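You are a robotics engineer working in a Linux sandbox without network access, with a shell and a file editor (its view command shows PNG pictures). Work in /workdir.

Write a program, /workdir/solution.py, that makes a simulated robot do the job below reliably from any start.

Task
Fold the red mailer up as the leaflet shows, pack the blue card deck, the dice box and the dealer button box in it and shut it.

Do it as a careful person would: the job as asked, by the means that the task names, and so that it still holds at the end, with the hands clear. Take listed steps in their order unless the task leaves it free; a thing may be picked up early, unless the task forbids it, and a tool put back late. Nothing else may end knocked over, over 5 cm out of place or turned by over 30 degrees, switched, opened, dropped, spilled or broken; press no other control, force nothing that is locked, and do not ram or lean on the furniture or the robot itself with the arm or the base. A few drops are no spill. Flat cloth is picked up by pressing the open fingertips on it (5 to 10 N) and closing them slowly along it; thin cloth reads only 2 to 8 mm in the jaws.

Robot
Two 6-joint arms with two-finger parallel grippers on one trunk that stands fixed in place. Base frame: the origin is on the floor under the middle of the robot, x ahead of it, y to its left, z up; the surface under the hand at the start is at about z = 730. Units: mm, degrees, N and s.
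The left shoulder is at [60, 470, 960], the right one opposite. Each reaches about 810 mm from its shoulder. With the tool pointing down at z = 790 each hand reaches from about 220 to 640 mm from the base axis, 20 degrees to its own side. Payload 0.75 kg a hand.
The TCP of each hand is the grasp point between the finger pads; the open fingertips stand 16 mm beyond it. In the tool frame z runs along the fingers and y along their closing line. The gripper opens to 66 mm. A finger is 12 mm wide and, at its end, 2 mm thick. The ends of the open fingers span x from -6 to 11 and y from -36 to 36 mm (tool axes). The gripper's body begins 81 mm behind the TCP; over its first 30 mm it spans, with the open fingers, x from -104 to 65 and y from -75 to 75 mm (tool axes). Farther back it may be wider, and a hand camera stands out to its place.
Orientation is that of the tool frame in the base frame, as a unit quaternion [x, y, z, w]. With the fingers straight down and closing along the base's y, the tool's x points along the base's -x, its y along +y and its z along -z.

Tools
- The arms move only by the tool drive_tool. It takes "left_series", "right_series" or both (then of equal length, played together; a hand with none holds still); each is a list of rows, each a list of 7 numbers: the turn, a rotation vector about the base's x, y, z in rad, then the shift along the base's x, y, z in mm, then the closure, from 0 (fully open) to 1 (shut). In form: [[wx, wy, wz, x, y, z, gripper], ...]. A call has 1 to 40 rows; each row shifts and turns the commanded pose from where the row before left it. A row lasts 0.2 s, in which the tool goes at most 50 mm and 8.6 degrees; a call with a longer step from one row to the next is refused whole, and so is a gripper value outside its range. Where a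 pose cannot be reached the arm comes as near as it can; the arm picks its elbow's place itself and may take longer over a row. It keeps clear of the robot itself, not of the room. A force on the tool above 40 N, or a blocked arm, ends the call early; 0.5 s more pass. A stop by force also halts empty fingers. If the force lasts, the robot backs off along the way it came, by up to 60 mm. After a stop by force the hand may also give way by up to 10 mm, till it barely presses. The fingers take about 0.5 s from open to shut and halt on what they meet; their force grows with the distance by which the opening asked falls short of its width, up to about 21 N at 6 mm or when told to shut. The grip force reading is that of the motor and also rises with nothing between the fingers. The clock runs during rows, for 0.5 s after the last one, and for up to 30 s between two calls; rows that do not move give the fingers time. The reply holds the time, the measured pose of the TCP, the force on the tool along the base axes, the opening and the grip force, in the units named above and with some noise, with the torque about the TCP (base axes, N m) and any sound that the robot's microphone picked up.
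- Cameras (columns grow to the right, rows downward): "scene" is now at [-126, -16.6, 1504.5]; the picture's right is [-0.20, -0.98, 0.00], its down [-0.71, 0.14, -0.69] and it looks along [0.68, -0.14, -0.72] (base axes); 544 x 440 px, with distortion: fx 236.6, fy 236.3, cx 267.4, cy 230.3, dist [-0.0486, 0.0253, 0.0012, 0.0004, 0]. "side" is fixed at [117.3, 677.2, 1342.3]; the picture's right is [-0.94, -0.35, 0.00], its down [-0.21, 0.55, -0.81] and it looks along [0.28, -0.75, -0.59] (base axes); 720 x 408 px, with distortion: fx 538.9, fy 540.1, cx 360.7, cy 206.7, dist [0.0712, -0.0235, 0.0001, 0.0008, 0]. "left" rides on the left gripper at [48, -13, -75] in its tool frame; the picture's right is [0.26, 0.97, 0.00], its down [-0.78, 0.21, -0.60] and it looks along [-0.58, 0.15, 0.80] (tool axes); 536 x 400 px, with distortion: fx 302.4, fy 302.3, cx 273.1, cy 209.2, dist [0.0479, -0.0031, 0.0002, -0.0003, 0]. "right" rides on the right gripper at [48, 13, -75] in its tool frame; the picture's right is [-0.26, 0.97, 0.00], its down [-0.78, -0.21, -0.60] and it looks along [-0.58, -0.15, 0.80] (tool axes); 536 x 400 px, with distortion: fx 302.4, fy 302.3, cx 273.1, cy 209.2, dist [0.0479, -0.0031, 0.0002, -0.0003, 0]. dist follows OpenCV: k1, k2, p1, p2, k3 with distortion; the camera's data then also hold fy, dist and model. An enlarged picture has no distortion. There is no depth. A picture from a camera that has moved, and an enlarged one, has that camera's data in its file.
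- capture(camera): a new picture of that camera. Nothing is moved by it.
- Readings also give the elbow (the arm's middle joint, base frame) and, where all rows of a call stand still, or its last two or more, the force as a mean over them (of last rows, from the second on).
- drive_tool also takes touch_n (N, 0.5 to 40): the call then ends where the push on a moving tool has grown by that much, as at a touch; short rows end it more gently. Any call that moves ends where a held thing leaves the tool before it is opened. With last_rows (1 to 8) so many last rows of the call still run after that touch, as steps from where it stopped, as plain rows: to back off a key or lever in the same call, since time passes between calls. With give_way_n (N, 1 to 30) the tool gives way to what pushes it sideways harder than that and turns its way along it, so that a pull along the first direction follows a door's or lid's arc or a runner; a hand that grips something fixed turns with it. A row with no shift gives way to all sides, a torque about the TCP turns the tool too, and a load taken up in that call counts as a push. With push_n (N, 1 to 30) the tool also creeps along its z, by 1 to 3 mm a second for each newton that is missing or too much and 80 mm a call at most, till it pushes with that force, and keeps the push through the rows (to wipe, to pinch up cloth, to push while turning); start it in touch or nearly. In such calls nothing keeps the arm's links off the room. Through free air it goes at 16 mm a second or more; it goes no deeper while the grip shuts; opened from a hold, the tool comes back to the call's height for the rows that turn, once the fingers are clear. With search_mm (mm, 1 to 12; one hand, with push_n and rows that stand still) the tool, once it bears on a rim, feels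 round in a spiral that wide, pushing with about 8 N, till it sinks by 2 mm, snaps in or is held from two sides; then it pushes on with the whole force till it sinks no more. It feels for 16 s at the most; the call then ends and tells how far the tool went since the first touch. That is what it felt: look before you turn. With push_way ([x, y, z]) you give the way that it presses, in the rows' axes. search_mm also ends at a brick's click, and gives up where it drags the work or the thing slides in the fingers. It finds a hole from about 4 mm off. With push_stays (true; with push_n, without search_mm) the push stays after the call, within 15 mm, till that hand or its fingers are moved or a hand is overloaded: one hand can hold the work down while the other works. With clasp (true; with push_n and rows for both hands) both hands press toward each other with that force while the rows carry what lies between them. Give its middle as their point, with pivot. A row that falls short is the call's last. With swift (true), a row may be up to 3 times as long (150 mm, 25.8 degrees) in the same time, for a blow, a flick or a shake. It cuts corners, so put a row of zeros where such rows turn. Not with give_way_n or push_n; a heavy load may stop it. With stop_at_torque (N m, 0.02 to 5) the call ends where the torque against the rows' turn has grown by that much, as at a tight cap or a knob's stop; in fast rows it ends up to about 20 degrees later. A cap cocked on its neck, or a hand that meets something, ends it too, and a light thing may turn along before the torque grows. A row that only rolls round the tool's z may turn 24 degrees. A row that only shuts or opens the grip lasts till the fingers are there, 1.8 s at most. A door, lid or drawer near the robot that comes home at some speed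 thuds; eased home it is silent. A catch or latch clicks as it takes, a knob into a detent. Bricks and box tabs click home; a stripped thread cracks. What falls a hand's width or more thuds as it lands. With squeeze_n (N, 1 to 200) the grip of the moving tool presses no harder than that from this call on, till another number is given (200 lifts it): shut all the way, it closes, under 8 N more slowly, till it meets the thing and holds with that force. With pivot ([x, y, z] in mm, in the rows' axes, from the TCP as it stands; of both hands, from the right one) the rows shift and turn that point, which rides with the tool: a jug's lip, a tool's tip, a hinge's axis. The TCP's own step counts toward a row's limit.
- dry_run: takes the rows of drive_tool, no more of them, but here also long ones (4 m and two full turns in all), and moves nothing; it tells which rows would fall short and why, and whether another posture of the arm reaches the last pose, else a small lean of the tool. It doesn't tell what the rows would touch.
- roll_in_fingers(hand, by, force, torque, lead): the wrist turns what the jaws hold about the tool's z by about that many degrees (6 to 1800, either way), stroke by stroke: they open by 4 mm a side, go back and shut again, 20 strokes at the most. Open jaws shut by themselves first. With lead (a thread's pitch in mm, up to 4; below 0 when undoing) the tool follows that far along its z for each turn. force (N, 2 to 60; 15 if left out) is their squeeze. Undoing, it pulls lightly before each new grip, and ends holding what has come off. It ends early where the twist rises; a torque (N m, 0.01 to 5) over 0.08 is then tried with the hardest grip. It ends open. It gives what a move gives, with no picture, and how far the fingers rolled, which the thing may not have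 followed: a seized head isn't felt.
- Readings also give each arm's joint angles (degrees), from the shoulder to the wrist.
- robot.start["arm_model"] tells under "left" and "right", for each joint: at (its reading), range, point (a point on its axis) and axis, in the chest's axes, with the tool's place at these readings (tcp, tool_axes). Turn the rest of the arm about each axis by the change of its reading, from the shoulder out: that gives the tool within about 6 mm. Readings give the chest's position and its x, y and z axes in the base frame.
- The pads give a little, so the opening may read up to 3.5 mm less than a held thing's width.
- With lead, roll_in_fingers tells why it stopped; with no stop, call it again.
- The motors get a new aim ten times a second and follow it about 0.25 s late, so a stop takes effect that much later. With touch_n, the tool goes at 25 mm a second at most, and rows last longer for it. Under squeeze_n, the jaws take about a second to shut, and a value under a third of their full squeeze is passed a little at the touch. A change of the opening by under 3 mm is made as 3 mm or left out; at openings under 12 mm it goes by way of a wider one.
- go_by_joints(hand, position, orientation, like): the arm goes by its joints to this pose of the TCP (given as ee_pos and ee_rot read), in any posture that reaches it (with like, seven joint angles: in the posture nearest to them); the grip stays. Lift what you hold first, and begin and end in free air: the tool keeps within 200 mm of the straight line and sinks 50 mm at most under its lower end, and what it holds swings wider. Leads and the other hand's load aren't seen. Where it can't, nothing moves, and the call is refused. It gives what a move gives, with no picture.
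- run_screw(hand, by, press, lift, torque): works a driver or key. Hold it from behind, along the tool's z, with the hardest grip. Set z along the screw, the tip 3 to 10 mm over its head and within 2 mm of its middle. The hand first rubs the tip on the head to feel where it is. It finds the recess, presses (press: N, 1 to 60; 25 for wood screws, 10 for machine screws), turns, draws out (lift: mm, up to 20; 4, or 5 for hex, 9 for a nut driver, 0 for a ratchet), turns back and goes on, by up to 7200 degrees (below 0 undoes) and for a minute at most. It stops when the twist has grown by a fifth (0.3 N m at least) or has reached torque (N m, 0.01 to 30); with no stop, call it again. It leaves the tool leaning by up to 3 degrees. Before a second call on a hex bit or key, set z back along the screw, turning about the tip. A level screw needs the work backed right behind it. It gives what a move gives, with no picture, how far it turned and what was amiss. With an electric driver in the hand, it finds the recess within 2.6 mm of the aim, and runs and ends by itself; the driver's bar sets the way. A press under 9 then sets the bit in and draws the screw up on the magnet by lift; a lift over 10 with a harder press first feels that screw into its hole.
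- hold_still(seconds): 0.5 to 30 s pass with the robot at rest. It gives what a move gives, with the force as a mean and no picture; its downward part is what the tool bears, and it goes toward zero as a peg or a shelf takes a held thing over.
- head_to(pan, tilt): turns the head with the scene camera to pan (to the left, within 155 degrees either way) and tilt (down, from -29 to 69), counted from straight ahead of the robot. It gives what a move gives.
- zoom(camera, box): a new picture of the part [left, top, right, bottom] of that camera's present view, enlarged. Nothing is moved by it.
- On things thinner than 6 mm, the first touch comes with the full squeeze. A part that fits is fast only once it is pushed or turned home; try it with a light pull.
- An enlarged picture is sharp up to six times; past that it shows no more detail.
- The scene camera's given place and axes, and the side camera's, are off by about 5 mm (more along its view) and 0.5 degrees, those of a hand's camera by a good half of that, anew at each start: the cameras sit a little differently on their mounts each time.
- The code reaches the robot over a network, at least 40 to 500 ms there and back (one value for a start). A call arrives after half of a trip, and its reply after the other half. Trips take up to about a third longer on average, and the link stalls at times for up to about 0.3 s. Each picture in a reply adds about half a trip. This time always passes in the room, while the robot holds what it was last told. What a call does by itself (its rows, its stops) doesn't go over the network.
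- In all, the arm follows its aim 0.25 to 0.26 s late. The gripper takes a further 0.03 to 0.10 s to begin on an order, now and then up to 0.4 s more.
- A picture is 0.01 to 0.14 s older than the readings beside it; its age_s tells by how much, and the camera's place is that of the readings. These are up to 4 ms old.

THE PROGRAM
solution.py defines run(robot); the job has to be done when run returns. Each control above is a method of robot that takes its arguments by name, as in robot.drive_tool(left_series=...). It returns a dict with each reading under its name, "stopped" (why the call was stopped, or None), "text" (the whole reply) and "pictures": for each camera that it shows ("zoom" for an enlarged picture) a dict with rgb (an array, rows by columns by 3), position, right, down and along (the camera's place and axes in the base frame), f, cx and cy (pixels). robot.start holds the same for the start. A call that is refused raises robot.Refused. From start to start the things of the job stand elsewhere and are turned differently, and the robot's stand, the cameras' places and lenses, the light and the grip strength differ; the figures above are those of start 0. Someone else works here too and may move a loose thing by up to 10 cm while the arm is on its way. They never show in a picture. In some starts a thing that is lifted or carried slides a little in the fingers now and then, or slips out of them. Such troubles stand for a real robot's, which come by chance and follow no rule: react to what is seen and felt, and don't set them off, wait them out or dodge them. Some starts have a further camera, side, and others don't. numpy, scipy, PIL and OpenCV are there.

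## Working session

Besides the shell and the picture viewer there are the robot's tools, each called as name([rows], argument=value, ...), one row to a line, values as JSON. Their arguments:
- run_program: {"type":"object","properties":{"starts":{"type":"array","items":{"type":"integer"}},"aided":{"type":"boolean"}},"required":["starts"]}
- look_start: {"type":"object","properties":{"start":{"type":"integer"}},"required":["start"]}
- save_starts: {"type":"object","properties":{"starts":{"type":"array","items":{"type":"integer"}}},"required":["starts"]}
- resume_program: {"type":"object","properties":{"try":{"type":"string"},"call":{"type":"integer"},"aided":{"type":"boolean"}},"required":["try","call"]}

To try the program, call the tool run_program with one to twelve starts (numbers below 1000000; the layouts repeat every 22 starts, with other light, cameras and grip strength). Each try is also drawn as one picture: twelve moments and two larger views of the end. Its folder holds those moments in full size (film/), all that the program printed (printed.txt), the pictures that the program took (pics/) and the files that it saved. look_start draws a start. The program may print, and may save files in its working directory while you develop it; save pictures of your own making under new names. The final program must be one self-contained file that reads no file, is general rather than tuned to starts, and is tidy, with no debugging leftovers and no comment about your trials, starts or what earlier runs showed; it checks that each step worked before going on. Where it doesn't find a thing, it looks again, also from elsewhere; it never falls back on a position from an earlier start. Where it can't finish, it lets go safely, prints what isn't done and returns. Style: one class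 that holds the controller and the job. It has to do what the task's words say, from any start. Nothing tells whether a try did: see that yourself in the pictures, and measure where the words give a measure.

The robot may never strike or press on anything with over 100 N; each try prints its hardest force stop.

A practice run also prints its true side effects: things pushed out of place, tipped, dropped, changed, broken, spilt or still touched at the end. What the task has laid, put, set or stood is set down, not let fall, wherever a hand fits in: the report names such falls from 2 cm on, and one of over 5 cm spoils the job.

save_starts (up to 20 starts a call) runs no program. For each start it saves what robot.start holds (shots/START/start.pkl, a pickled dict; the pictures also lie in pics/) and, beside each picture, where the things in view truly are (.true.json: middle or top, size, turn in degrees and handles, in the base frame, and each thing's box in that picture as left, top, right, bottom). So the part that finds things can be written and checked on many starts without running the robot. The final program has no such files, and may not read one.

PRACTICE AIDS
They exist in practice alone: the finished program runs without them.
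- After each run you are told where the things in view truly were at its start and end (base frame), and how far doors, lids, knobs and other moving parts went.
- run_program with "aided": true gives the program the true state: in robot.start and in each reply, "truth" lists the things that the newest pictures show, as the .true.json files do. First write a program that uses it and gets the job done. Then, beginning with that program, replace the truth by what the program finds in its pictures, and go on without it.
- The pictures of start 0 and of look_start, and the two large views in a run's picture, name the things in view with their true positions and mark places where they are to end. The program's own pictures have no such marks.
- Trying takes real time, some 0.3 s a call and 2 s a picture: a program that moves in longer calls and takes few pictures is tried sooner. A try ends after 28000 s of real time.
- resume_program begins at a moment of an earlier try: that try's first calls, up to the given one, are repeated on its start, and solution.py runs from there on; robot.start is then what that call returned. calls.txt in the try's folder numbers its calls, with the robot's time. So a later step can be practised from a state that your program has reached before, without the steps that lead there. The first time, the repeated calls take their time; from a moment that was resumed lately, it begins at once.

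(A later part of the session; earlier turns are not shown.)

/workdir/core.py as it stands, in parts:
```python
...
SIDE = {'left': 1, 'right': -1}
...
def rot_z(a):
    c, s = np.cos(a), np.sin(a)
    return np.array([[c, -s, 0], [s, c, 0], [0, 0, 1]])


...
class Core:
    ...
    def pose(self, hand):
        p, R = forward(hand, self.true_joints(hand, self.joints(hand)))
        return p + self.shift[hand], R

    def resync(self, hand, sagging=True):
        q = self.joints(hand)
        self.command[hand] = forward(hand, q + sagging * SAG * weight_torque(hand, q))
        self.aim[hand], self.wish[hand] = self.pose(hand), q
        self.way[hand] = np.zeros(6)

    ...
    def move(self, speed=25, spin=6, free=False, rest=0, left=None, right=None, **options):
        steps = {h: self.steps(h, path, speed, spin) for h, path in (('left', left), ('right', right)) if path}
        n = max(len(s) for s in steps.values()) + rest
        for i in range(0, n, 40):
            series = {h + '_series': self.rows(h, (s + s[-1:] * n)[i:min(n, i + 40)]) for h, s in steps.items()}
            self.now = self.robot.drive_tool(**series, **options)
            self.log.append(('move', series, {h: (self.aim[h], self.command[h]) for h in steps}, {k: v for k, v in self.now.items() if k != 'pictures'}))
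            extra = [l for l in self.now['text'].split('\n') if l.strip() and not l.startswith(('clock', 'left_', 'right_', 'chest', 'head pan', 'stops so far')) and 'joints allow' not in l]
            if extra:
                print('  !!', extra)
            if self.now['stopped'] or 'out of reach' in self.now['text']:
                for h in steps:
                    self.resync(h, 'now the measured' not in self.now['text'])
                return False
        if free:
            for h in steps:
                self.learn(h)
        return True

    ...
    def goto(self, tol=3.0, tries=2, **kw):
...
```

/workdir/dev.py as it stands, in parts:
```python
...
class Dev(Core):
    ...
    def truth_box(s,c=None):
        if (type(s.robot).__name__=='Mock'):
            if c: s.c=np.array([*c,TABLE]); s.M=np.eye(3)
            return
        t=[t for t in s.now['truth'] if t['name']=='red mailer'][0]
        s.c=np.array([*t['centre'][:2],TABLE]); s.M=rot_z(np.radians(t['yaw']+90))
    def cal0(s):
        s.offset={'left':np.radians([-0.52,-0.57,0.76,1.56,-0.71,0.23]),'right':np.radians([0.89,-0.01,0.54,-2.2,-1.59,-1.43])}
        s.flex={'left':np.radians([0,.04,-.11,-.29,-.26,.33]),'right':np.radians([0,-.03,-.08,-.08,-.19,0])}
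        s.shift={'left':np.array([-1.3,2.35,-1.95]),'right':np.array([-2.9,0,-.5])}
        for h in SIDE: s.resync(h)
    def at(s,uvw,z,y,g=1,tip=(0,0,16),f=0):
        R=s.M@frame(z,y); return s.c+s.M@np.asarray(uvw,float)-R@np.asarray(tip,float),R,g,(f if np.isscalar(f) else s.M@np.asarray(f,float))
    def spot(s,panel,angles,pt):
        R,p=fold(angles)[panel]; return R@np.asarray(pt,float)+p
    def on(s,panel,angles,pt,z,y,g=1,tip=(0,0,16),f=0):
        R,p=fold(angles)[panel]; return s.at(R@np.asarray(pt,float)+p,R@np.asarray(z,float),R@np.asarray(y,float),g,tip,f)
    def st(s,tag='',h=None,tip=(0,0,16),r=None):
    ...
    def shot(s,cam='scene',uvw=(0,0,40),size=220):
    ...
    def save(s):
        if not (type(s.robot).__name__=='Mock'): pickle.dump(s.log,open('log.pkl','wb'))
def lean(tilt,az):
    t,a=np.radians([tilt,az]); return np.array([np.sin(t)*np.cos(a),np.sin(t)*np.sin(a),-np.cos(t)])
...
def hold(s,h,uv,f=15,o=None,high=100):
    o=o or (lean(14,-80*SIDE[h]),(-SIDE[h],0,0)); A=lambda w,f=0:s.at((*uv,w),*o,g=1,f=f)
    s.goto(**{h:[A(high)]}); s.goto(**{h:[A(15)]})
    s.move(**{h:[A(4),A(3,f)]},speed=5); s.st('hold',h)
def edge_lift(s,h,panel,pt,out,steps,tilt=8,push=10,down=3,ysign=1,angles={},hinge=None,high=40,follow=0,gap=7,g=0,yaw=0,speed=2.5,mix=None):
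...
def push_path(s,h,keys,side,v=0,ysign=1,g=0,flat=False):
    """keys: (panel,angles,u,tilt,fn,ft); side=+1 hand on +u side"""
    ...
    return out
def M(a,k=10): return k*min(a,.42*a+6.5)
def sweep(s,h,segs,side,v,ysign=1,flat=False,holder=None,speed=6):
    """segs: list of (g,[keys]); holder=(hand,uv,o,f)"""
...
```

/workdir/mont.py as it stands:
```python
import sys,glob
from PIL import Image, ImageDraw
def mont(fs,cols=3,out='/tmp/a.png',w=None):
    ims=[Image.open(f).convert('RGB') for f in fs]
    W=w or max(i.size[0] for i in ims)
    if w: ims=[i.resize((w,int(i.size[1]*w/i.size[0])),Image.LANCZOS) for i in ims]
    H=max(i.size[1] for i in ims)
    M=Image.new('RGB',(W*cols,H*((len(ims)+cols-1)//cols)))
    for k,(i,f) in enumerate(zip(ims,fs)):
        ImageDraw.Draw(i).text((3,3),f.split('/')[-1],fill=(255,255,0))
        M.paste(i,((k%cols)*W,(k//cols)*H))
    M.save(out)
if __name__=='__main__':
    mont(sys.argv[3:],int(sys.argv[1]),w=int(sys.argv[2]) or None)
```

resume_program(try="023_start0", call=57, aided=true)

```text
start 0: the program ran to its end; ended at 200 s after 37 calls; force stops 0; side effects: none; picture: runs/024_start0/film.png
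truly, at the start (base frame, mm): red mailer middle [312.0, -46.0, 731.0], turned -83.0 degrees; blue card deck middle [551.0, 270.0, 739.0], turned -101.0 degrees; red mailer inside top [316.0, -45.0, 733.0], turned -83.0 degrees; dice box middle [527.0, -207.0, 739.0], turned 27.0 degrees; dealer button box middle [532.0, -305.0, 738.0], turned 78.0 degrees; red mailer left back ear middle [388.0, 86.0, 731.0], turned to 0.0 degrees (shut 90.0, open 0.0); red mailer left outer wall middle [295.0, 86.0, 731.0], turned to -0.0 degrees (shut 90.0, open 0.0); red mailer left wall top middle [291.0, 123.0, 731.0], turned to 0.0 degrees (shut 90.0, open 0.0); red mailer left inner wall middle [286.0, 159.0, 731.0], turned to 0.0 degrees (shut 90.0, open 0.0); red mailer back wall middle [404.0, -34.0, 731.0], turned to -0.0 degrees (shut 90.0, open 0.0); red mailer left front ear middle [206.0, 63.0, 731.0], turned to -0.0 degrees (shut 90.0, open 0.0); red mailer left lid wing middle [481.0, 89.0, 731.0], turned to 0.0 degrees (shut 90.0, open 0.0); red mailer right inner wall middle [338.0, -251.0, 731.0], turned to 0.0 degrees (shut 90.0, open 0.0); red mailer right wall top middle [333.0, -214.0, 731.0], turned to 0.0 degrees (shut 90.0, open 0.0); red mailer right back ear middle [418.0, -154.0, 731.0], turned to 0.0 degrees (shut 90.0, open 0.0); red mailer right outer wall middle [329.0, -177.0, 731.0], turned to -0.0 degrees (shut 90.0, open 0.0)
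truly, at the end (base frame, mm): red mailer middle [361.0, -183.0, 731.0], turned 17.0 degrees; blue card deck middle [553.0, 286.0, 739.0], turned -120.0 degrees; red mailer inside top [360.0, -179.0, 733.0], turned 17.0 degrees; dice box middle [589.0, -195.0, 739.0], turned 13.0 degrees; dealer button box middle [532.0, -305.0, 738.0], turned 78.0 degrees; red mailer front wall middle [378.0, -242.0, 765.0], turned to 86.0 degrees (shut 90.0, open 0.0); red mailer left front ear middle [272.0, -290.0, 763.0], turned to -36.4 degrees (shut 90.0, open 0.0); red mailer back wall middle [339.0, -108.0, 760.0], turned to 55.8 degrees (shut 90.0, open 0.0); red mailer lid middle [324.0, -60.0, 836.0], turned to 1.0 degrees (shut 90.0, open 0.0); red mailer left outer wall middle [234.0, -221.0, 732.0], turned to 0.0 degrees (shut 90.0, open 0.0); red mailer left back ear middle [223.0, -144.0, 759.0], turned to 0.1 degrees (shut 90.0, open 0.0); red mailer right front ear middle [494.0, -224.0, 763.0], turned to -36.3 degrees (shut 90.0, open 0.0); red mailer left lid wing middle [217.0, -92.0, 836.0], turned to 0.1 degrees (shut 90.0, open 0.0); red mailer left wall top middle [198.0, -231.0, 732.0], turned to -0.0 degrees (shut 90.0, open 0.0); red mailer right outer wall middle [488.0, -145.0, 732.0], turned to 0.0 degrees (shut 90.0, open 0.0); red mailer tuck flap middle [313.0, -21.0, 913.0], turned to 16.5 degrees (shut 90.0, open 0.0)
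truly, parts that move: red mailer left back ear turns from 90 (shut) to 0 (open) degrees: 0 at the start, 0 to 0.1 on the way, 0.1 at the end; red mailer left outer wall turns from 90 (shut) to 0 (open) degrees: -0 at the start, -0 to -0 on the way, 0 at the end; red mailer left wall top turns from 90 (shut) to 0 (open) degrees: 0 at the start, 0 to 0 on the way, -0 at the end; red mailer left inner wall turns from 90 (shut) to 0 (open) degrees: 0 at the start, 0 to 0 on the way, 0 at the end; red mailer back wall turns from 90 (shut) to 0 (open) degrees: -0 at the start, -0 to 112.3 on the way, 55.8 at the end; red mailer left front ear turns from 90 (shut) to 0 (open) degrees: -0 at the start, -73 to 0.5 on the way, -36.4 at the end; red mailer left lid wing turns from 90 (shut) to 0 (open) degrees: 0 at the start, 0 to 0.1 on the way, 0.1 at the end; red mailer right inner wall turns from 90 (shut) to 0 (open) degrees: 0 at the start, 0 to 0 on the way, 0 at the end
.6   0.8 117. ] F[ 3.   0.3 -7.2] w66  B=20.4 F=87.3 LBE=0.1 LFE=-36.4 LID=12.9 LW=0.1 RBE=0.2 RFE=-36.4 TK=21.5 
40 b1      t=158 box [364.0, -8.0, 731.0] 85 tilt 0 l:[138.6   2.1 190.1] F[ 3.   0.1 -4.6] w66  B=57.0 F=87.3 LBE=0.1 LFE=-36.4 LID=12.5 LW=0.1 RBE=0.2 RFE=-36.4 TK=22.1 
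57 b2      t=162 box [364.0, -8.0, 731.0] 85 tilt 0 l:[ 28.2   1.1 188.7] F[6.6 6.7 2.5] w65  B=92.5 F=87.3 LBE=0.1 LFE=-36.4 LID=10.4 LW=0.1 RBE=0.2 RFE=-36.4 TK=19.2 
rest       t=167 box [364.0, -8.0, 731.0] 85 tilt 0  B=39.3 F=87.3 LBE=0.1 LFE=-36.4 LID=0.7 RBE=0.2 RFE=-36.4 TK=17.3 
near       t=173 box [364.0, -8.0, 731.0] 85 tilt 0 l:[215.9   1.   75. ] F[2.  5.3 5.7] w0  B=39.3 F=87.3 LFE=-36.4 LID=0.7 LW=0.1 RBE=0.2 RFE=-36.4 RW=0.1 TK=17.3 
45 b0      t=178 box [364.0, -8.0, 731.0] 85 tilt 0 l:[130.5   0.9 122.1] F[ 1.9  1.5 -5.8] w0  B=61.1 F=87.3 LFE=-36.4 LID=1.4 LW=0.1 RBE=0.2 RFE=-36.4 RW=0.1 TK=17.2 
      holder [ 3.2 -1.9  3.2] [-6.7  2.4 26. ]
75 b-1     t=180 box [364.0, -8.0, 731.0] 85 tilt 0 l:[73.3  4.7 89.7] F[6.9 4.2 4.4] w0  B=83.6 F=87.3 LBE=0.1 LID=2.0 LW=0.1 RBE=0.2 RFE=-36.4 RW=0.1 TK=16.7 
      holder [ 4.1 -2.1  3.8] [-8.1  2.9 28.3]
90 b-3     t=182 box [364.0, -8.0, 731.0] 85 tilt 0 l:[56.9  5.4 64.4] F[4.6 4.6 3.2] w0  B=95.9 F=87.3 LBE=0.1 LFE=-36.4 LID=1.4 LW=0.1 RBE=0.2 RFE=-36.4 RW=0.1 
      holder [ 3.3 -1.7  3.4] [-11.3   2.8  25.9]
105 b-3    t=184 box [364.0, -8.0, 731.0] 85 tilt 0 l:[46.3  7.7 57.5] F[ 3.  -0.4 -5.2] w0  B=106.8 F=87.3 LBE=0.1 LFE=-36.4 LID=1.4 LW=0.1 RBE=0.2 RFE=-36.4 RW=0.1 
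      holder [ 3.8 -2.2  3.9] [-9.7  2.9 25.9]
120 b3     t=186 box [364.0, -8.0, 731.0] 85 tilt 0 l:[45.4 -1.4 45.3] F[14.3  7.2  5. ] w0  B=112.2 F=87.3 LBE=0.1 LFE=-36.4 LID=-6.7 LW=0.1 RBE=0.2 RFE=-36.4 RW=0.1 
      holder [ 3.4 -2.3  3.7] [-4.7 -1.  27.3]
free       t=190 box [351.0, -100.0, 732.0] 88 tilt 0 l:[31.1 13.5 45.3] F[6.2 6.  2.6] w0  B=75.9 F=86.3 LBE=0.1 LFE=-36.4 LID=2.6 LW=0.1 RBE=0.2 RFE=-36.3 RW=0.1 TK=16.7 
135 b-2    t=192 box [351.0, -113.0, 731.0] 90 tilt 0 l:[11.3  4.5 40.8] F[5.  3.7 9.2] w0  B=87.8 F=86.2 LBE=0.1 LFE=-36.4 LID=3.7 LW=0.1 RBE=0.2 RFE=-36.3 RW=0.1 TK=16.7 
148 b-7    t=194 box [360.0, -179.0, 732.0] 106 tilt 0 l:[13.2  6.8 23.8] F[5.4 3.4 2.4] w0  B=79.2 F=86.0 LBE=0.1 LFE=-36.4 LID=2.6 LW=0.1 RBE=0.2 RFE=-36.3 RW=0.1 TK=16.5 
back       t=200 box [361.0, -183.0, 731.0] 107 tilt 0 l:[181.7  -0.6  89.2] F[-2.9 -6.1 -6.9] w0  B=55.8 F=86.0 LBE=0.1 LFE=-36.4 LID=1.0 LW=0.1 RBE=0.2 RFE=-36.3 TK=16.5
```

```bash
cd /workdir; head -12 runs/024_start0/printed.txt | cut -c1-210; cat runs/024_start0/calls.txt | sed -n '58,95p' | tr '\n' ';' | sed 's/drive_tool/d/g'; ls runs/024_start0/pics/*zoom*png; python mont.py 2 640 $(ls runs/024_start0/pics/*zoom*png)
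```

```text
hold       t=120 box [364.0, -8.0, 731.0] 85 tilt 0 r:[ 3.  -2.3  3.9] F[-5.5  1.5 25.6] w0  F=87.4 LBE=0.1 LFE=-36.5 RBE=0.2 RFE=-36.5 
in         t=130 box [364.0, -8.0, 731.0] 85 tilt 0 l:[305.    2.2  -2.3] F[13.   1.6  7.2] w66  F=87.3 LFE=-36.5 LW=0.1 RBE=0.2 RFE=-36.5 RW=0.1 
lift20     t=133 box [364.0, -8.0, 731.0] 85 tilt 0 l:[304.    1.7  18.2] F[18.5  8.9  3.4] w66  B=0.6 F=87.3 LFE=-36.5 LID=3.8 LW=0.1 RBE=0.2 RFE=-36.5 RW=0.1 TK=5.6 
lift40     t=136 box [364.0, -8.0, 731.0] 85 tilt 0 l:[299.4   1.7  33.9] F[19.4  9.4  5. ] w66  F=87.3 LFE=-36.5 LID=5.5 LW=0.1 RBE=0.2 RFE=-36.5 RW=0.1 TK=17.9 
lift58     t=138 box [364.0, -8.0, 731.0] 85 tilt 0 l:[262.9   6.2  44. ] F[7.5 5.3 2.4] w65  B=0.1 F=87.3 LFE=-36.5 LID=-0.2 LW=0.1 RBE=0.2 RFE=-36.5 RW=0.1 TK=15.2 
rel        t=141 box [364.0, -8.0, 731.0] 85 tilt 0 l:[310.1  -1.2  57.2] F[-5.9 -6.4 -5.6] w65  B=0.1 F=87.3 LFE=-36.5 LID=-0.2 LW=0.1 RBE=0.2 RFE=-36.5 RW=0.1 TK=15.2 
under      t=151 box [364.0, -8.0, 731.0] 85 tilt 0 l:[285.3  -0.8   6.9] F[1.6 4.2 2.6] w66  B=0.2 F=87.3 LFE=-36.4 LID=0.7 LW=0.1 RBE=0.2 RFE=-36.4 RW=0.1 TK=15.9 
23 b2      t=154 box [364.0, -8.0, 731.0] 85 tilt 0 l:[243.6   0.8 117. ] F[ 3.   0.3 -7.2] w66  B=20.4 F=87.3 LBE=0.1 LFE=-36.4 LID=12.9 LW=0.1 RBE=0.2 RFE=-36.4 TK=21.5 
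40 b1      t=158 box [364.0, -8.0, 731.0] 85 tilt 0 l:[138.6   2.1 190.1] F[ 3.   0.1 -4.6] w66  B=57.0 F=87.3 LBE=0.1 LFE=-36.4 LID=12.5 LW=0.1 RBE=0.2 RFE=-36.4 TK=22.1 
57 b2      t=162 box [364.0, -8.0, 731.0] 85 tilt 0 l:[ 28.2   1.1 188.7] F[6.6 6.7 2.5] w65  B=92.5 F=87.3 LBE=0.1 LFE=-36.4 LID=10.4 LW=0.1 RBE=0.2 RFE=-36.4 TK=19.2 
rest       t=167 box [364.0, -8.0, 731.0] 85 tilt 0  B=39.3 F=87.3 LBE=0.1 LFE=-36.4 LID=0.7 RBE=0.2 RFE=-36.4 TK=17.3 
near       t=173 box [364.0, -8.0, 731.0] 85 tilt 0 l:[215.9   1.   75. ] F[2.  5.3 5.7] w0  B=39.3 F=87.3 LFE=-36.4 LID=0.7 LW=0.1 RBE=0.2 RFE=-36.4 RW=0.1 TK=17.3 
58 113.7 s d;59 115.3 s d;60 116.6 s d;61 117.9 s d;62 120.4 s d;63 121.8 s d;64 123.0 s d;65 124.3 s d;66 125.5 s d;67 126.7 s d;68 130.3 s d;69 133.0 s d;70 135.6 s d;71 138.3 s d;72 140.9 s d;73 141.2 s capture;74 141.8 s zoom;75 147.2 s d;76 148.5 s d;77 150.6 s d;78 154.4 s d;79 158.3 s d;80 161.8 s d;81 167.1 s d;82 173.1 s d;83 173.5 s zoom;84 177.6 s d;85 180.4 s d;86 182.3 s d;87 183.9 s d;88 185.6 s d;89 185.9 s zoom;90 190.4 s d;91 192.3 s d;92 193.8 s d;93 194.1 s zoom;94 199.7 s d;runs/024_start0/pics/100_zoom.png
runs/024_start0/pics/112_zoom.png
runs/024_start0/pics/119_zoom.png
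runs/024_start0/pics/124_zoom.png
```

View /tmp/a.png

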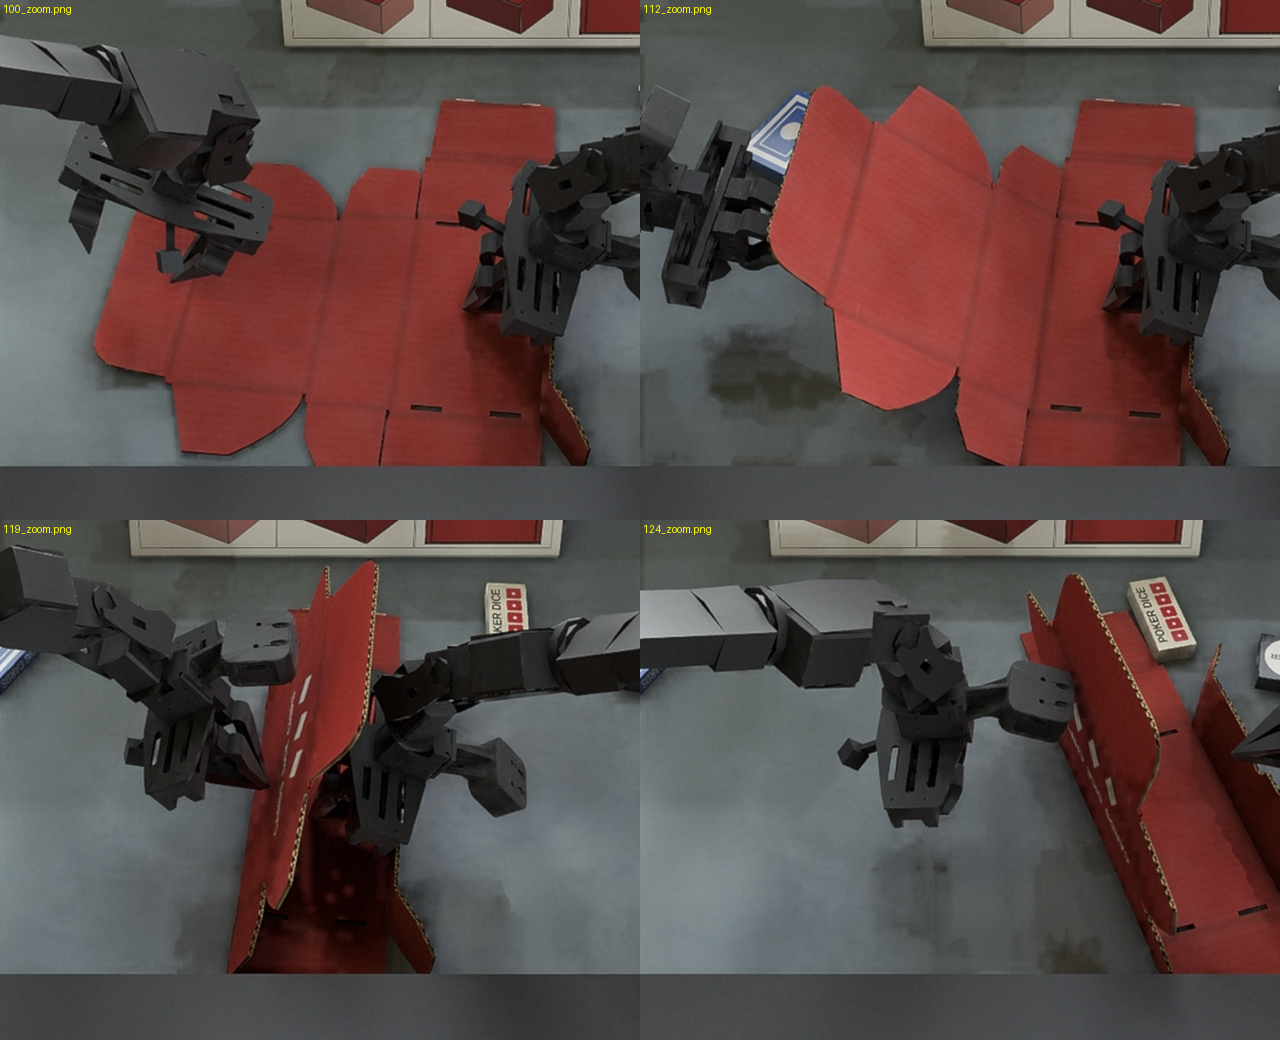

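```bash
cd /workdir
python - <<'E'
s=open('/workdir/core.py').read()
s=s.replace("{h: (self.aim[h], self.command[h]) for h in steps}","{h: (self.aim[h], self.command[h], self.press[h], self.way[h], self.wish[h], self.grip[h]) for h in SIDE}")
open('/workdir/core.py','w').write(s)
s=open('/workdir/dev.py').read()
s=s.replace("        for h in SIDE: s.resync(h)\n","""        for h in SIDE: s.resync(h)
        if STATE and type(s.robot).__name__!='Mock':
            for h,e in pickle.loads(STATE).items():
                s.aim[h],s.command[h]=e[:2]
                if len(e)>2: s.press[h],s.way[h],s.wish[h],s.grip[h]=e[2:]
""")
s=s.replace("def M(a,k=10): return k*min(a,.42*a+6.5)","def M(a,k=22): return k*min(a,12)")
open('/workdir/dev.py','w').write(s)
E
cat > mk.py <<'E'
import sys,pickle,subprocess
state=None
if len(sys.argv)>2:
    run,call=sys.argv[2],int(sys.argv[3]); t=float([l for l in open(f'runs/{run}/calls.txt') if l.split()[0]==str(call)][0].split()[1]); st={}
    for l in pickle.load(open(f'runs/{run}/log.pkl','rb')):
        if l[0]=='move' and l[3]['clock']<=t+.11: st.update(l[2])
    state=pickle.dumps(st)
open('solution.py','w').write(open('core.py').read()+f'\nSTATE={state!r}\n'+open('dev.py').read()+open(sys.argv[1]+'.py').read())
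subprocess.run('python mock.py | cut -c1-170',shell=True)
E
cat > e19.py <<'E'
def run(robot):
    s=Dev(robot); s.cal0(); s.truth_box((364,-8)); MOCK=type(robot).__name__=='Mock'
    if MOCK: s.M=rot_z(np.radians(85))
    else: s.press['right']=np.array([0,0,-24.])
    ho=(lean(27,0),(0,-1,0)); V=0
    s.move(right=[s.at((3,0,3),*ho),s.at((0,0,15),*ho)],speed=5)
    ho=(lean(40,0),(0,-1,0)); uv=(-28,0)
    s.goto(right=[s.at((-28,0,15),*ho)],speed=10); s.move(right=[s.at((*uv,4),*ho),s.at((*uv,3),*ho,f=24)],speed=5); s.st('hold','right'); s.truth_box()
    s.move(left=[s.at((300,0,110),lean(75,180),(1,0,0),1),s.at((205,0,95),lean(80,180),(1,0,0),1)]); s.st('near','left')
    def C(a,d,tilt,ft=0):
        f=M(a)/(68+d)*(1+(a>130)); return ('lid' if d>0 else 'back',{'back':a},127+d,tilt,f,ft*f)
    H=('right',uv,ho,24); s.bias=0
    sweep(s,'left',[(1,[C(40,90,80),C(60,60,78),C(75,30,72)]),(1,[C(90,0,62),C(110,-8,52)]),(1,[C(128,-8,45)]),(1,[C(140,-8,40)]),(1,[C(150,-8,38)])],1,V,ysign=-1,holder=H,speed=8)
    s.shot('scene',uvw=(0,0,60),size=250)
    Z=lambda a,tilt:('back',{'back':a},119,tilt,0,0)
    s.move(left=push_path(s,'left',[Z(130,45),Z(105,55),Z(70,72)],1,V,-1,1)+[s.at((190,0,90),lean(75,180),(1,0,0),1)],right=[s.at((*uv,3),*ho,f=24)],speed=10); s.st('back','left')
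    s.move(right=[s.at((*uv,4),*ho),s.at((-10,0,30),lean(25,0),ho[1]),s.at((-30,0,100),lean(25,0),ho[1])],speed=10); s.st('out')
    s.shot('scene',uvw=(0,0,60),size=250); s.st('out')
    s.save()
E
python mk.py e19 024_start0 81
```

```text
hold       l[54,27,69,0,86,54] r[46,41,104,86,24,62] r:d405-table=16
near       l[10,42,119,92,79,-70] r[46,41,104,86,24,62] 
75 b0      l[30,39,112,103,62,-61] r[46,41,104,86,24,62] r:d405-table=16
110 b-0    l[40,39,103,88,40,-38] r[46,41,104,86,24,62] r:d405-table=16
128 b-0    l[43,40,98,74,35,-23] r[46,41,104,86,24,62] r:d405-table=16
140 b-0    l[46,41,94,63,33,-10] r[46,41,104,86,24,62] r:d405-table=16
150 b-0    l[47,42,91,58,33,-5] r[46,41,104,86,24,62] r:d405-table=16 hands=37
back       l[13,39,119,92,73,-67] r[46,41,104,86,24,62] r:d405-table=16 l:rail-table=15
out        l[13,39,119,92,73,-67] r[49,30,94,24,38,128] r:d405-table=16
out        l[13,39,119,92,73,-67] r[49,30,94,24,38,128] 
```

resume_program(try="024_start0", call=81, aided=true)

```text
start 0: the program ran to its end; ended at 200 s after 15 calls; force stops 0; side effects: none; picture: runs/025_start0/film.png
truly, at the start (base frame, mm): red mailer middle [312.0, -46.0, 731.0], turned -83.0 degrees; blue card deck middle [551.0, 270.0, 739.0], turned -101.0 degrees; red mailer inside top [316.0, -45.0, 733.0], turned -83.0 degrees; dice box middle [527.0, -207.0, 739.0], turned 27.0 degrees; dealer button box middle [532.0, -305.0, 738.0], turned 78.0 degrees; red mailer left back ear middle [388.0, 86.0, 731.0], turned to 0.0 degrees (shut 90.0, open 0.0); red mailer left outer wall middle [295.0, 86.0, 731.0], turned to -0.0 degrees (shut 90.0, open 0.0); red mailer left wall top middle [291.0, 123.0, 731.0], turned to 0.0 degrees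 (shut 90.0, open 0.0); red mailer left inner wall middle [286.0, 159.0, 731.0], turned to 0.0 degrees (shut 90.0, open 0.0); red mailer back wall middle [404.0, -34.0, 731.0], turned to -0.0 degrees (shut 90.0, open 0.0); red mailer left front ear middle [206.0, 63.0, 731.0], turned to -0.0 degrees (shut 90.0, open 0.0); red mailer left lid wing middle [481.0, 89.0, 731.0], turned to 0.0 degrees (shut 90.0, open 0.0); red mailer right inner wall middle [338.0, -251.0, 731.0], turned to 0.0 degrees (shut 90.0, open 0.0); red mailer right wall top middle [333.0, -214.0, 731.0], turned to 0.0 degrees (shut 90.0, open 0.0); red mailer right back ear middle [418.0, -154.0, 731.0], turned to 0.0 degrees (shut 90.0, open 0.0); red mailer right outer wall middle [329.0, -177.0, 731.0], turned to -0.0 degrees (shut 90.0, open 0.0)
truly, at the end (base frame, mm): red mailer middle [355.0, -69.0, 732.0], turned -4.0 degrees; blue card deck middle [553.0, 286.0, 739.0], turned -120.0 degrees; red mailer inside top [355.0, -65.0, 733.0], turned -4.0 degrees; dice box middle [582.0, -182.0, 739.0], turned -3.0 degrees; dealer button box middle [532.0, -305.0, 738.0], turned 78.0 degrees; red mailer front wall middle [350.0, -135.0, 765.0], turned to 77.4 degrees (shut 90.0, open 0.0); red mailer lid middle [363.0, 51.0, 841.0], turned to -0.5 degrees (shut 90.0, open 0.0); red mailer back wall middle [360.0, 6.0, 761.0], turned to 60.8 degrees (shut 90.0, open 0.0); red mailer tuck flap middle [365.0, 87.0, 920.0], turned to 16.6 degrees (shut 90.0, open 0.0); red mailer right lid wing middle [475.0, 44.0, 841.0], turned to 0.1 degrees (shut 90.0, open 0.0); red mailer right front ear middle [467.0, -155.0, 761.0], turned to -26.7 degrees (shut 90.0, open 0.0); red mailer left lid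 wing middle [251.0, 59.0, 841.0], turned to 0.1 degrees (shut 90.0, open 0.0); red mailer left front ear middle [231.0, -138.0, 761.0], turned to -26.7 degrees (shut 90.0, open 0.0); red mailer right back ear middle [481.0, -3.0, 760.0], turned to 0.2 degrees (shut 90.0, open 0.0); red mailer left back ear middle [239.0, 14.0, 760.0], turned to 0.1 degrees (shut 90.0, open 0.0); red mailer right outer wall middle [487.0, -78.0, 732.0], turned to 0.1 degrees (shut 90.0, open 0.0)
truly, parts that move: red mailer left back ear turns from 90 (shut) to 0 (open) degrees: 0 at the start, 0 to 0.1 on the way, 0.1 at the end; red mailer left outer wall turns from 90 (shut) to 0 (open) degrees: -0 at the start, -0 to 0.3 on the way, 0.3 at the end; red mailer left wall top turns from 90 (shut) to 0 (open) degrees: 0 at the start, 0 to 0 on the way, 0 at the end; red mailer left inner wall turns from 90 (shut) to 0 (open) degrees: 0 at the start, 0 to 0 on the way, 0 at the end; red mailer back wall turns from 90 (shut) to 0 (open) degrees: -0 at the start, -0 to 125.1 on the way, 60.8 at the end; red mailer left front ear turns from 90 (shut) to 0 (open) degrees: -0 at the start, -36.5 to -0 on the way, -26.7 at the end; red mailer left lid wing turns from 90 (shut) to 0 (open) degrees: 0 at the start, 0 to 0.1 on the way, 0.1 at the end; red mailer right inner wall turns from 90 (shut) to 0 (open) degrees: 0 at the start, 0 to 0 on the way, -0 at the end
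hold       t=175 box [360.0, -39.0, 731.0] 86 tilt 0 r:[-27.9  -0.1   3.2] F[-9.7  7.8 27.2] w0  B=35.8 F=77.6 LBE=0.1 LFE=-26.3 LID=0.1 RBE=0.2 RFE=-26.4 TK=17.2 
near       t=177 box [361.0, -39.0, 731.0] 86 tilt 0 l:[205.5   2.2  95.3] F[1.7 4.5 4. ] w0  B=35.8 F=77.6 LBE=0.1 LFE=-26.2 LID=0.1 LW=0.1 RBE=0.2 RFE=-26.5 RW=0.1 TK=17.2 
75 b-2     t=182 box [353.0, -63.0, 731.0] 86 tilt 0 l:[84.   1.1 97.5] F[5.2 6.2 4.2] w0  B=64.8 F=76.7 LBE=0.1 LFE=-23.1 LID=0.9 LO=0.1 LW=0.1 RBE=0.2 RFE=-23.2 RO=0.1 RW=0.1 TK=16.8 
      holder [-21.9   5.    4.2] [ 8.6 -2.4  9.8]
110 b-1    t=185 box [353.0, -64.0, 731.0] 86 tilt 0 l:[39.1  1.6 61. ] F[9.8 5.9 2.8] w0  B=88.5 F=76.2 LBE=0.1 LFE=-22.2 LID=0.3 LO=0.1 LW=0.1 RBE=0.2 RFE=-22.2 RO=0.1 RW=0.1 TK=16.7 
      holder [-23.4   4.8   4.1] [ 7.  -0.8 12.6]
128 b-1    t=186 box [353.0, -64.0, 731.0] 86 tilt 0 l:[27.1  1.7 46.6] F[10.5  7.8  3.3] w0  B=102.0 F=76.2 LBE=0.1 LFE=-22.2 LID=0.3 LO=0.1 LW=0.1 RBE=0.2 RFE=-22.2 RO=0.1 RW=0.1 TK=16.7 
      holder [-23.4   4.8   4.1] [ 5.  -1.7 13.7]
140 b-2    t=188 box [353.0, -65.0, 731.0] 86 tilt 0 l:[15.8  2.9 36.6] F[10.5  6.4  6.6] w0  B=119.0 F=76.4 LBE=0.1 LFE=-22.7 LID=0.3 LO=0.1 LW=0.1 RBE=0.2 RFE=-22.7 RO=0.1 RW=0.1 TK=16.7 
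      holder [-24.    4.8   3.6] [ 2.3 -0.8 12.3]
150 b-0    t=189 box [353.0, -65.0, 731.0] 86 tilt 0 l:[10.7  2.3 34.4] F[15.7  8.9 13.3] w0  B=125.1 F=76.6 LBE=0.1 LFE=-23.0 LID=-11.2 LO=0.1 LW=0.1 RBE=0.2 RFE=-23.1 RO=0.1 RW=0.1 TK=16.7 
      holder [-24.8   4.    3.8] [ 5.  -1.8 10.2]
back       t=196 box [354.0, -66.0, 731.0] 86 tilt 0 l:[191.3   1.4  90.1] F[-3.  -6.2 -6.6] w0  B=62.3 F=76.8 LBE=0.1 LFE=-23.4 LID=-0.5 LO=0.3 LW=0.1 RBE=0.2 RFE=-23.4 RO=0.1 RW=0.1 TK=16.6 
out        t=200 box [355.0, -69.0, 732.0] 86 tilt 0  B=60.8 F=77.4 LBE=0.1 LFE=-26.7 LID=-0.5 LO=0.3 LW=0.1 RBE=0.2 RFE=-26.7 RO=0.1 RW=0.1 TK=16.6 
out        t=200 box [355.0, -69.0, 732.0] 86 tilt 0  B=60.8 F=77.4 LBE=0.1 LFE=-26.7 LID=-0.5 LW=0.1 RBE=0.2 RFE=-26.7 RO=0.1 RW=0.1 TK=16.6
```

```bash
cd /workdir
cat > e20.py <<'E'
def run(robot):
    s=Dev(robot); s.cal0(); s.truth_box((364,-8)); MOCK=type(robot).__name__=='Mock'
    if MOCK: s.M=rot_z(np.radians(85))
    h0=(lean(0,0),(0,-1,0)); ho=(lean(40,0),(0,-1,0)); uv=(-24,0); V=0
    s.state(front=87)
    s.move(left=[s.at((310,0,100),lean(0,0),(1,0,0),0)],right=[s.at((-24,0,130),*h0)])
    hold(s,'right',uv,24,o=h0,high=90); s.state()
    s.move(right=[s.at((*uv,3),*ho,f=24)],spin=4); s.st('lean','right'); s.truth_box()
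    p,R=s.pose('right'); uv=tuple((s.M.T@(p+R[:,2]*16-s.c))[:2]) if not MOCK else uv
    edge_lift(s,'left','tuck',(303,0),(1,0),(20,40,50),tilt=5,push=12,down=8,follow=.6,ysign=-1)
    T=lambda u,w,tilt,f=0:s.at((u,V,w),lean(tilt,180),(1,0,0),0,(0,33,16),f)
    s.move(left=[T(325,60,10),T(320,40,50)]); s.goto(left=[T(315,9,52)]); s.move(left=[T(283,7,52)],speed=6); s.st('under','left',(0,33,16))
    B=lambda a,tilt,f=1.3:('tuck',{'back':a,'lid':min(a,11),'tuck':18},275,tilt,f,0)
    sweep(s,'left',[(0,[B(2,55),B(6,58),B(12,60),B(25,60)]),(0,[B(40,60),B(55,60),B(70,60),B(85,60)])],1,V,ysign=-1,speed=15)
    Z=lambda a,l:('tuck',{'back':a,'lid':l,'tuck':16},275,60,0,0)
    s.move(left=push_path(s,'left',[Z(70,8),Z(55,4),Z(40,0),Z(28,0)],1,V,-1)+[s.at((300,0,110),lean(70,180),(1,0,0),0,(0,33,16))],speed=20); s.st('rest')
    s.move(left=[s.at((270,0,100),lean(78,180),(1,0,0),1),s.at((215,0,95),lean(80,180),(1,0,0),1)]); s.st('near','left')
    def C(a,d,tilt,ft=0):
        f=M(a)/(68+d)*(1+(a>130)); return ('lid' if d>0 else 'back',{'back':a},127+d,tilt,f,ft*f)
    H=('right',uv,ho,24); s.bias=0
    sweep(s,'left',[(1,[C(38,90,80),C(60,60,78),C(75,30,72)]),(1,[C(90,0,62),C(110,-8,52)]),(1,[C(128,-8,45)]),(1,[C(140,-8,40)]),(1,[C(150,-8,38)])],1,V,ysign=-1,holder=H,speed=8)
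    s.shot('scene',uvw=(0,0,60),size=250)
    Z=lambda a,tilt:('back',{'back':a},119,tilt,0,0)
    s.move(left=push_path(s,'left',[Z(130,45),Z(105,55),Z(80,68)],1,V,-1,1)+[s.at((150,0,80),lean(68,180),(1,0,0),1)],right=[s.at((*uv,3),*ho,f=24)],speed=10); s.st('back','left')
    h0=(lean(10,0),ho[1])
    s.move(right=[s.at((*uv,3),*h0,f=20),s.at((*uv,4),*h0),s.at((-35,0,100),*h0)],speed=10); s.st('out')
    s.shot('scene',uvw=(0,0,60),size=250); s.st('out')
    s.save()
E
python mk.py e20 023_start0 57
```

```text
hold       l[27,15,113,0,51,22] r[55,52,68,0,60,150] 
lean       l[27,15,113,0,51,22] r[46,42,103,86,24,63] r:d405-table=15
in         l[30,30,113,8,35,19] r[46,42,103,86,24,63] 
lift20     l[36,31,108,-8,45,38] r[46,42,103,86,24,63] 
lift40     l[42,34,100,-18,59,48] r[46,42,103,86,24,63] 
lift50     l[45,37,95,-21,66,52] r[46,42,103,86,24,63] 
rel        l[42,34,100,-22,63,50] r[46,42,103,86,24,63] 
under      l[8,35,121,75,55,-60] r[46,42,103,86,24,63] 
25 b0      l[12,20,121,75,63,-45] r[46,42,103,86,24,63] 
85 b-0     l[40,19,99,74,48,-13] r[46,42,103,86,24,63] 
rest       l[-2,27,121,74,77,-58] r[46,42,103,86,24,63] 
near       l[9,42,119,90,79,-70] r[46,42,103,86,24,63] 
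75 b0      l[30,39,112,103,62,-61] r[46,42,103,86,24,63] r:d405-table=16
110 b-0    l[40,39,103,88,40,-38] r[46,42,103,86,24,63] r:d405-table=16
128 b-0    l[43,40,98,74,35,-23] r[46,42,103,86,24,63] r:d405-table=16
140 b-0    l[46,41,94,63,33,-10] r[46,42,103,86,24,63] r:d405-table=16
150 b-0    l[47,42,91,58,33,-5] r[46,42,103,86,24,63] hands=34 r:d405-table=16
back       l[21,37,117,95,63,-63] r[46,42,103,86,24,63] hands=40 r:d405-table=16
out        l[21,37,117,95,63,-63] r[53,35,81,6,56,144] 
out        l[21,37,117,95,63,-63] r[53,35,81,6,56,144] 
```

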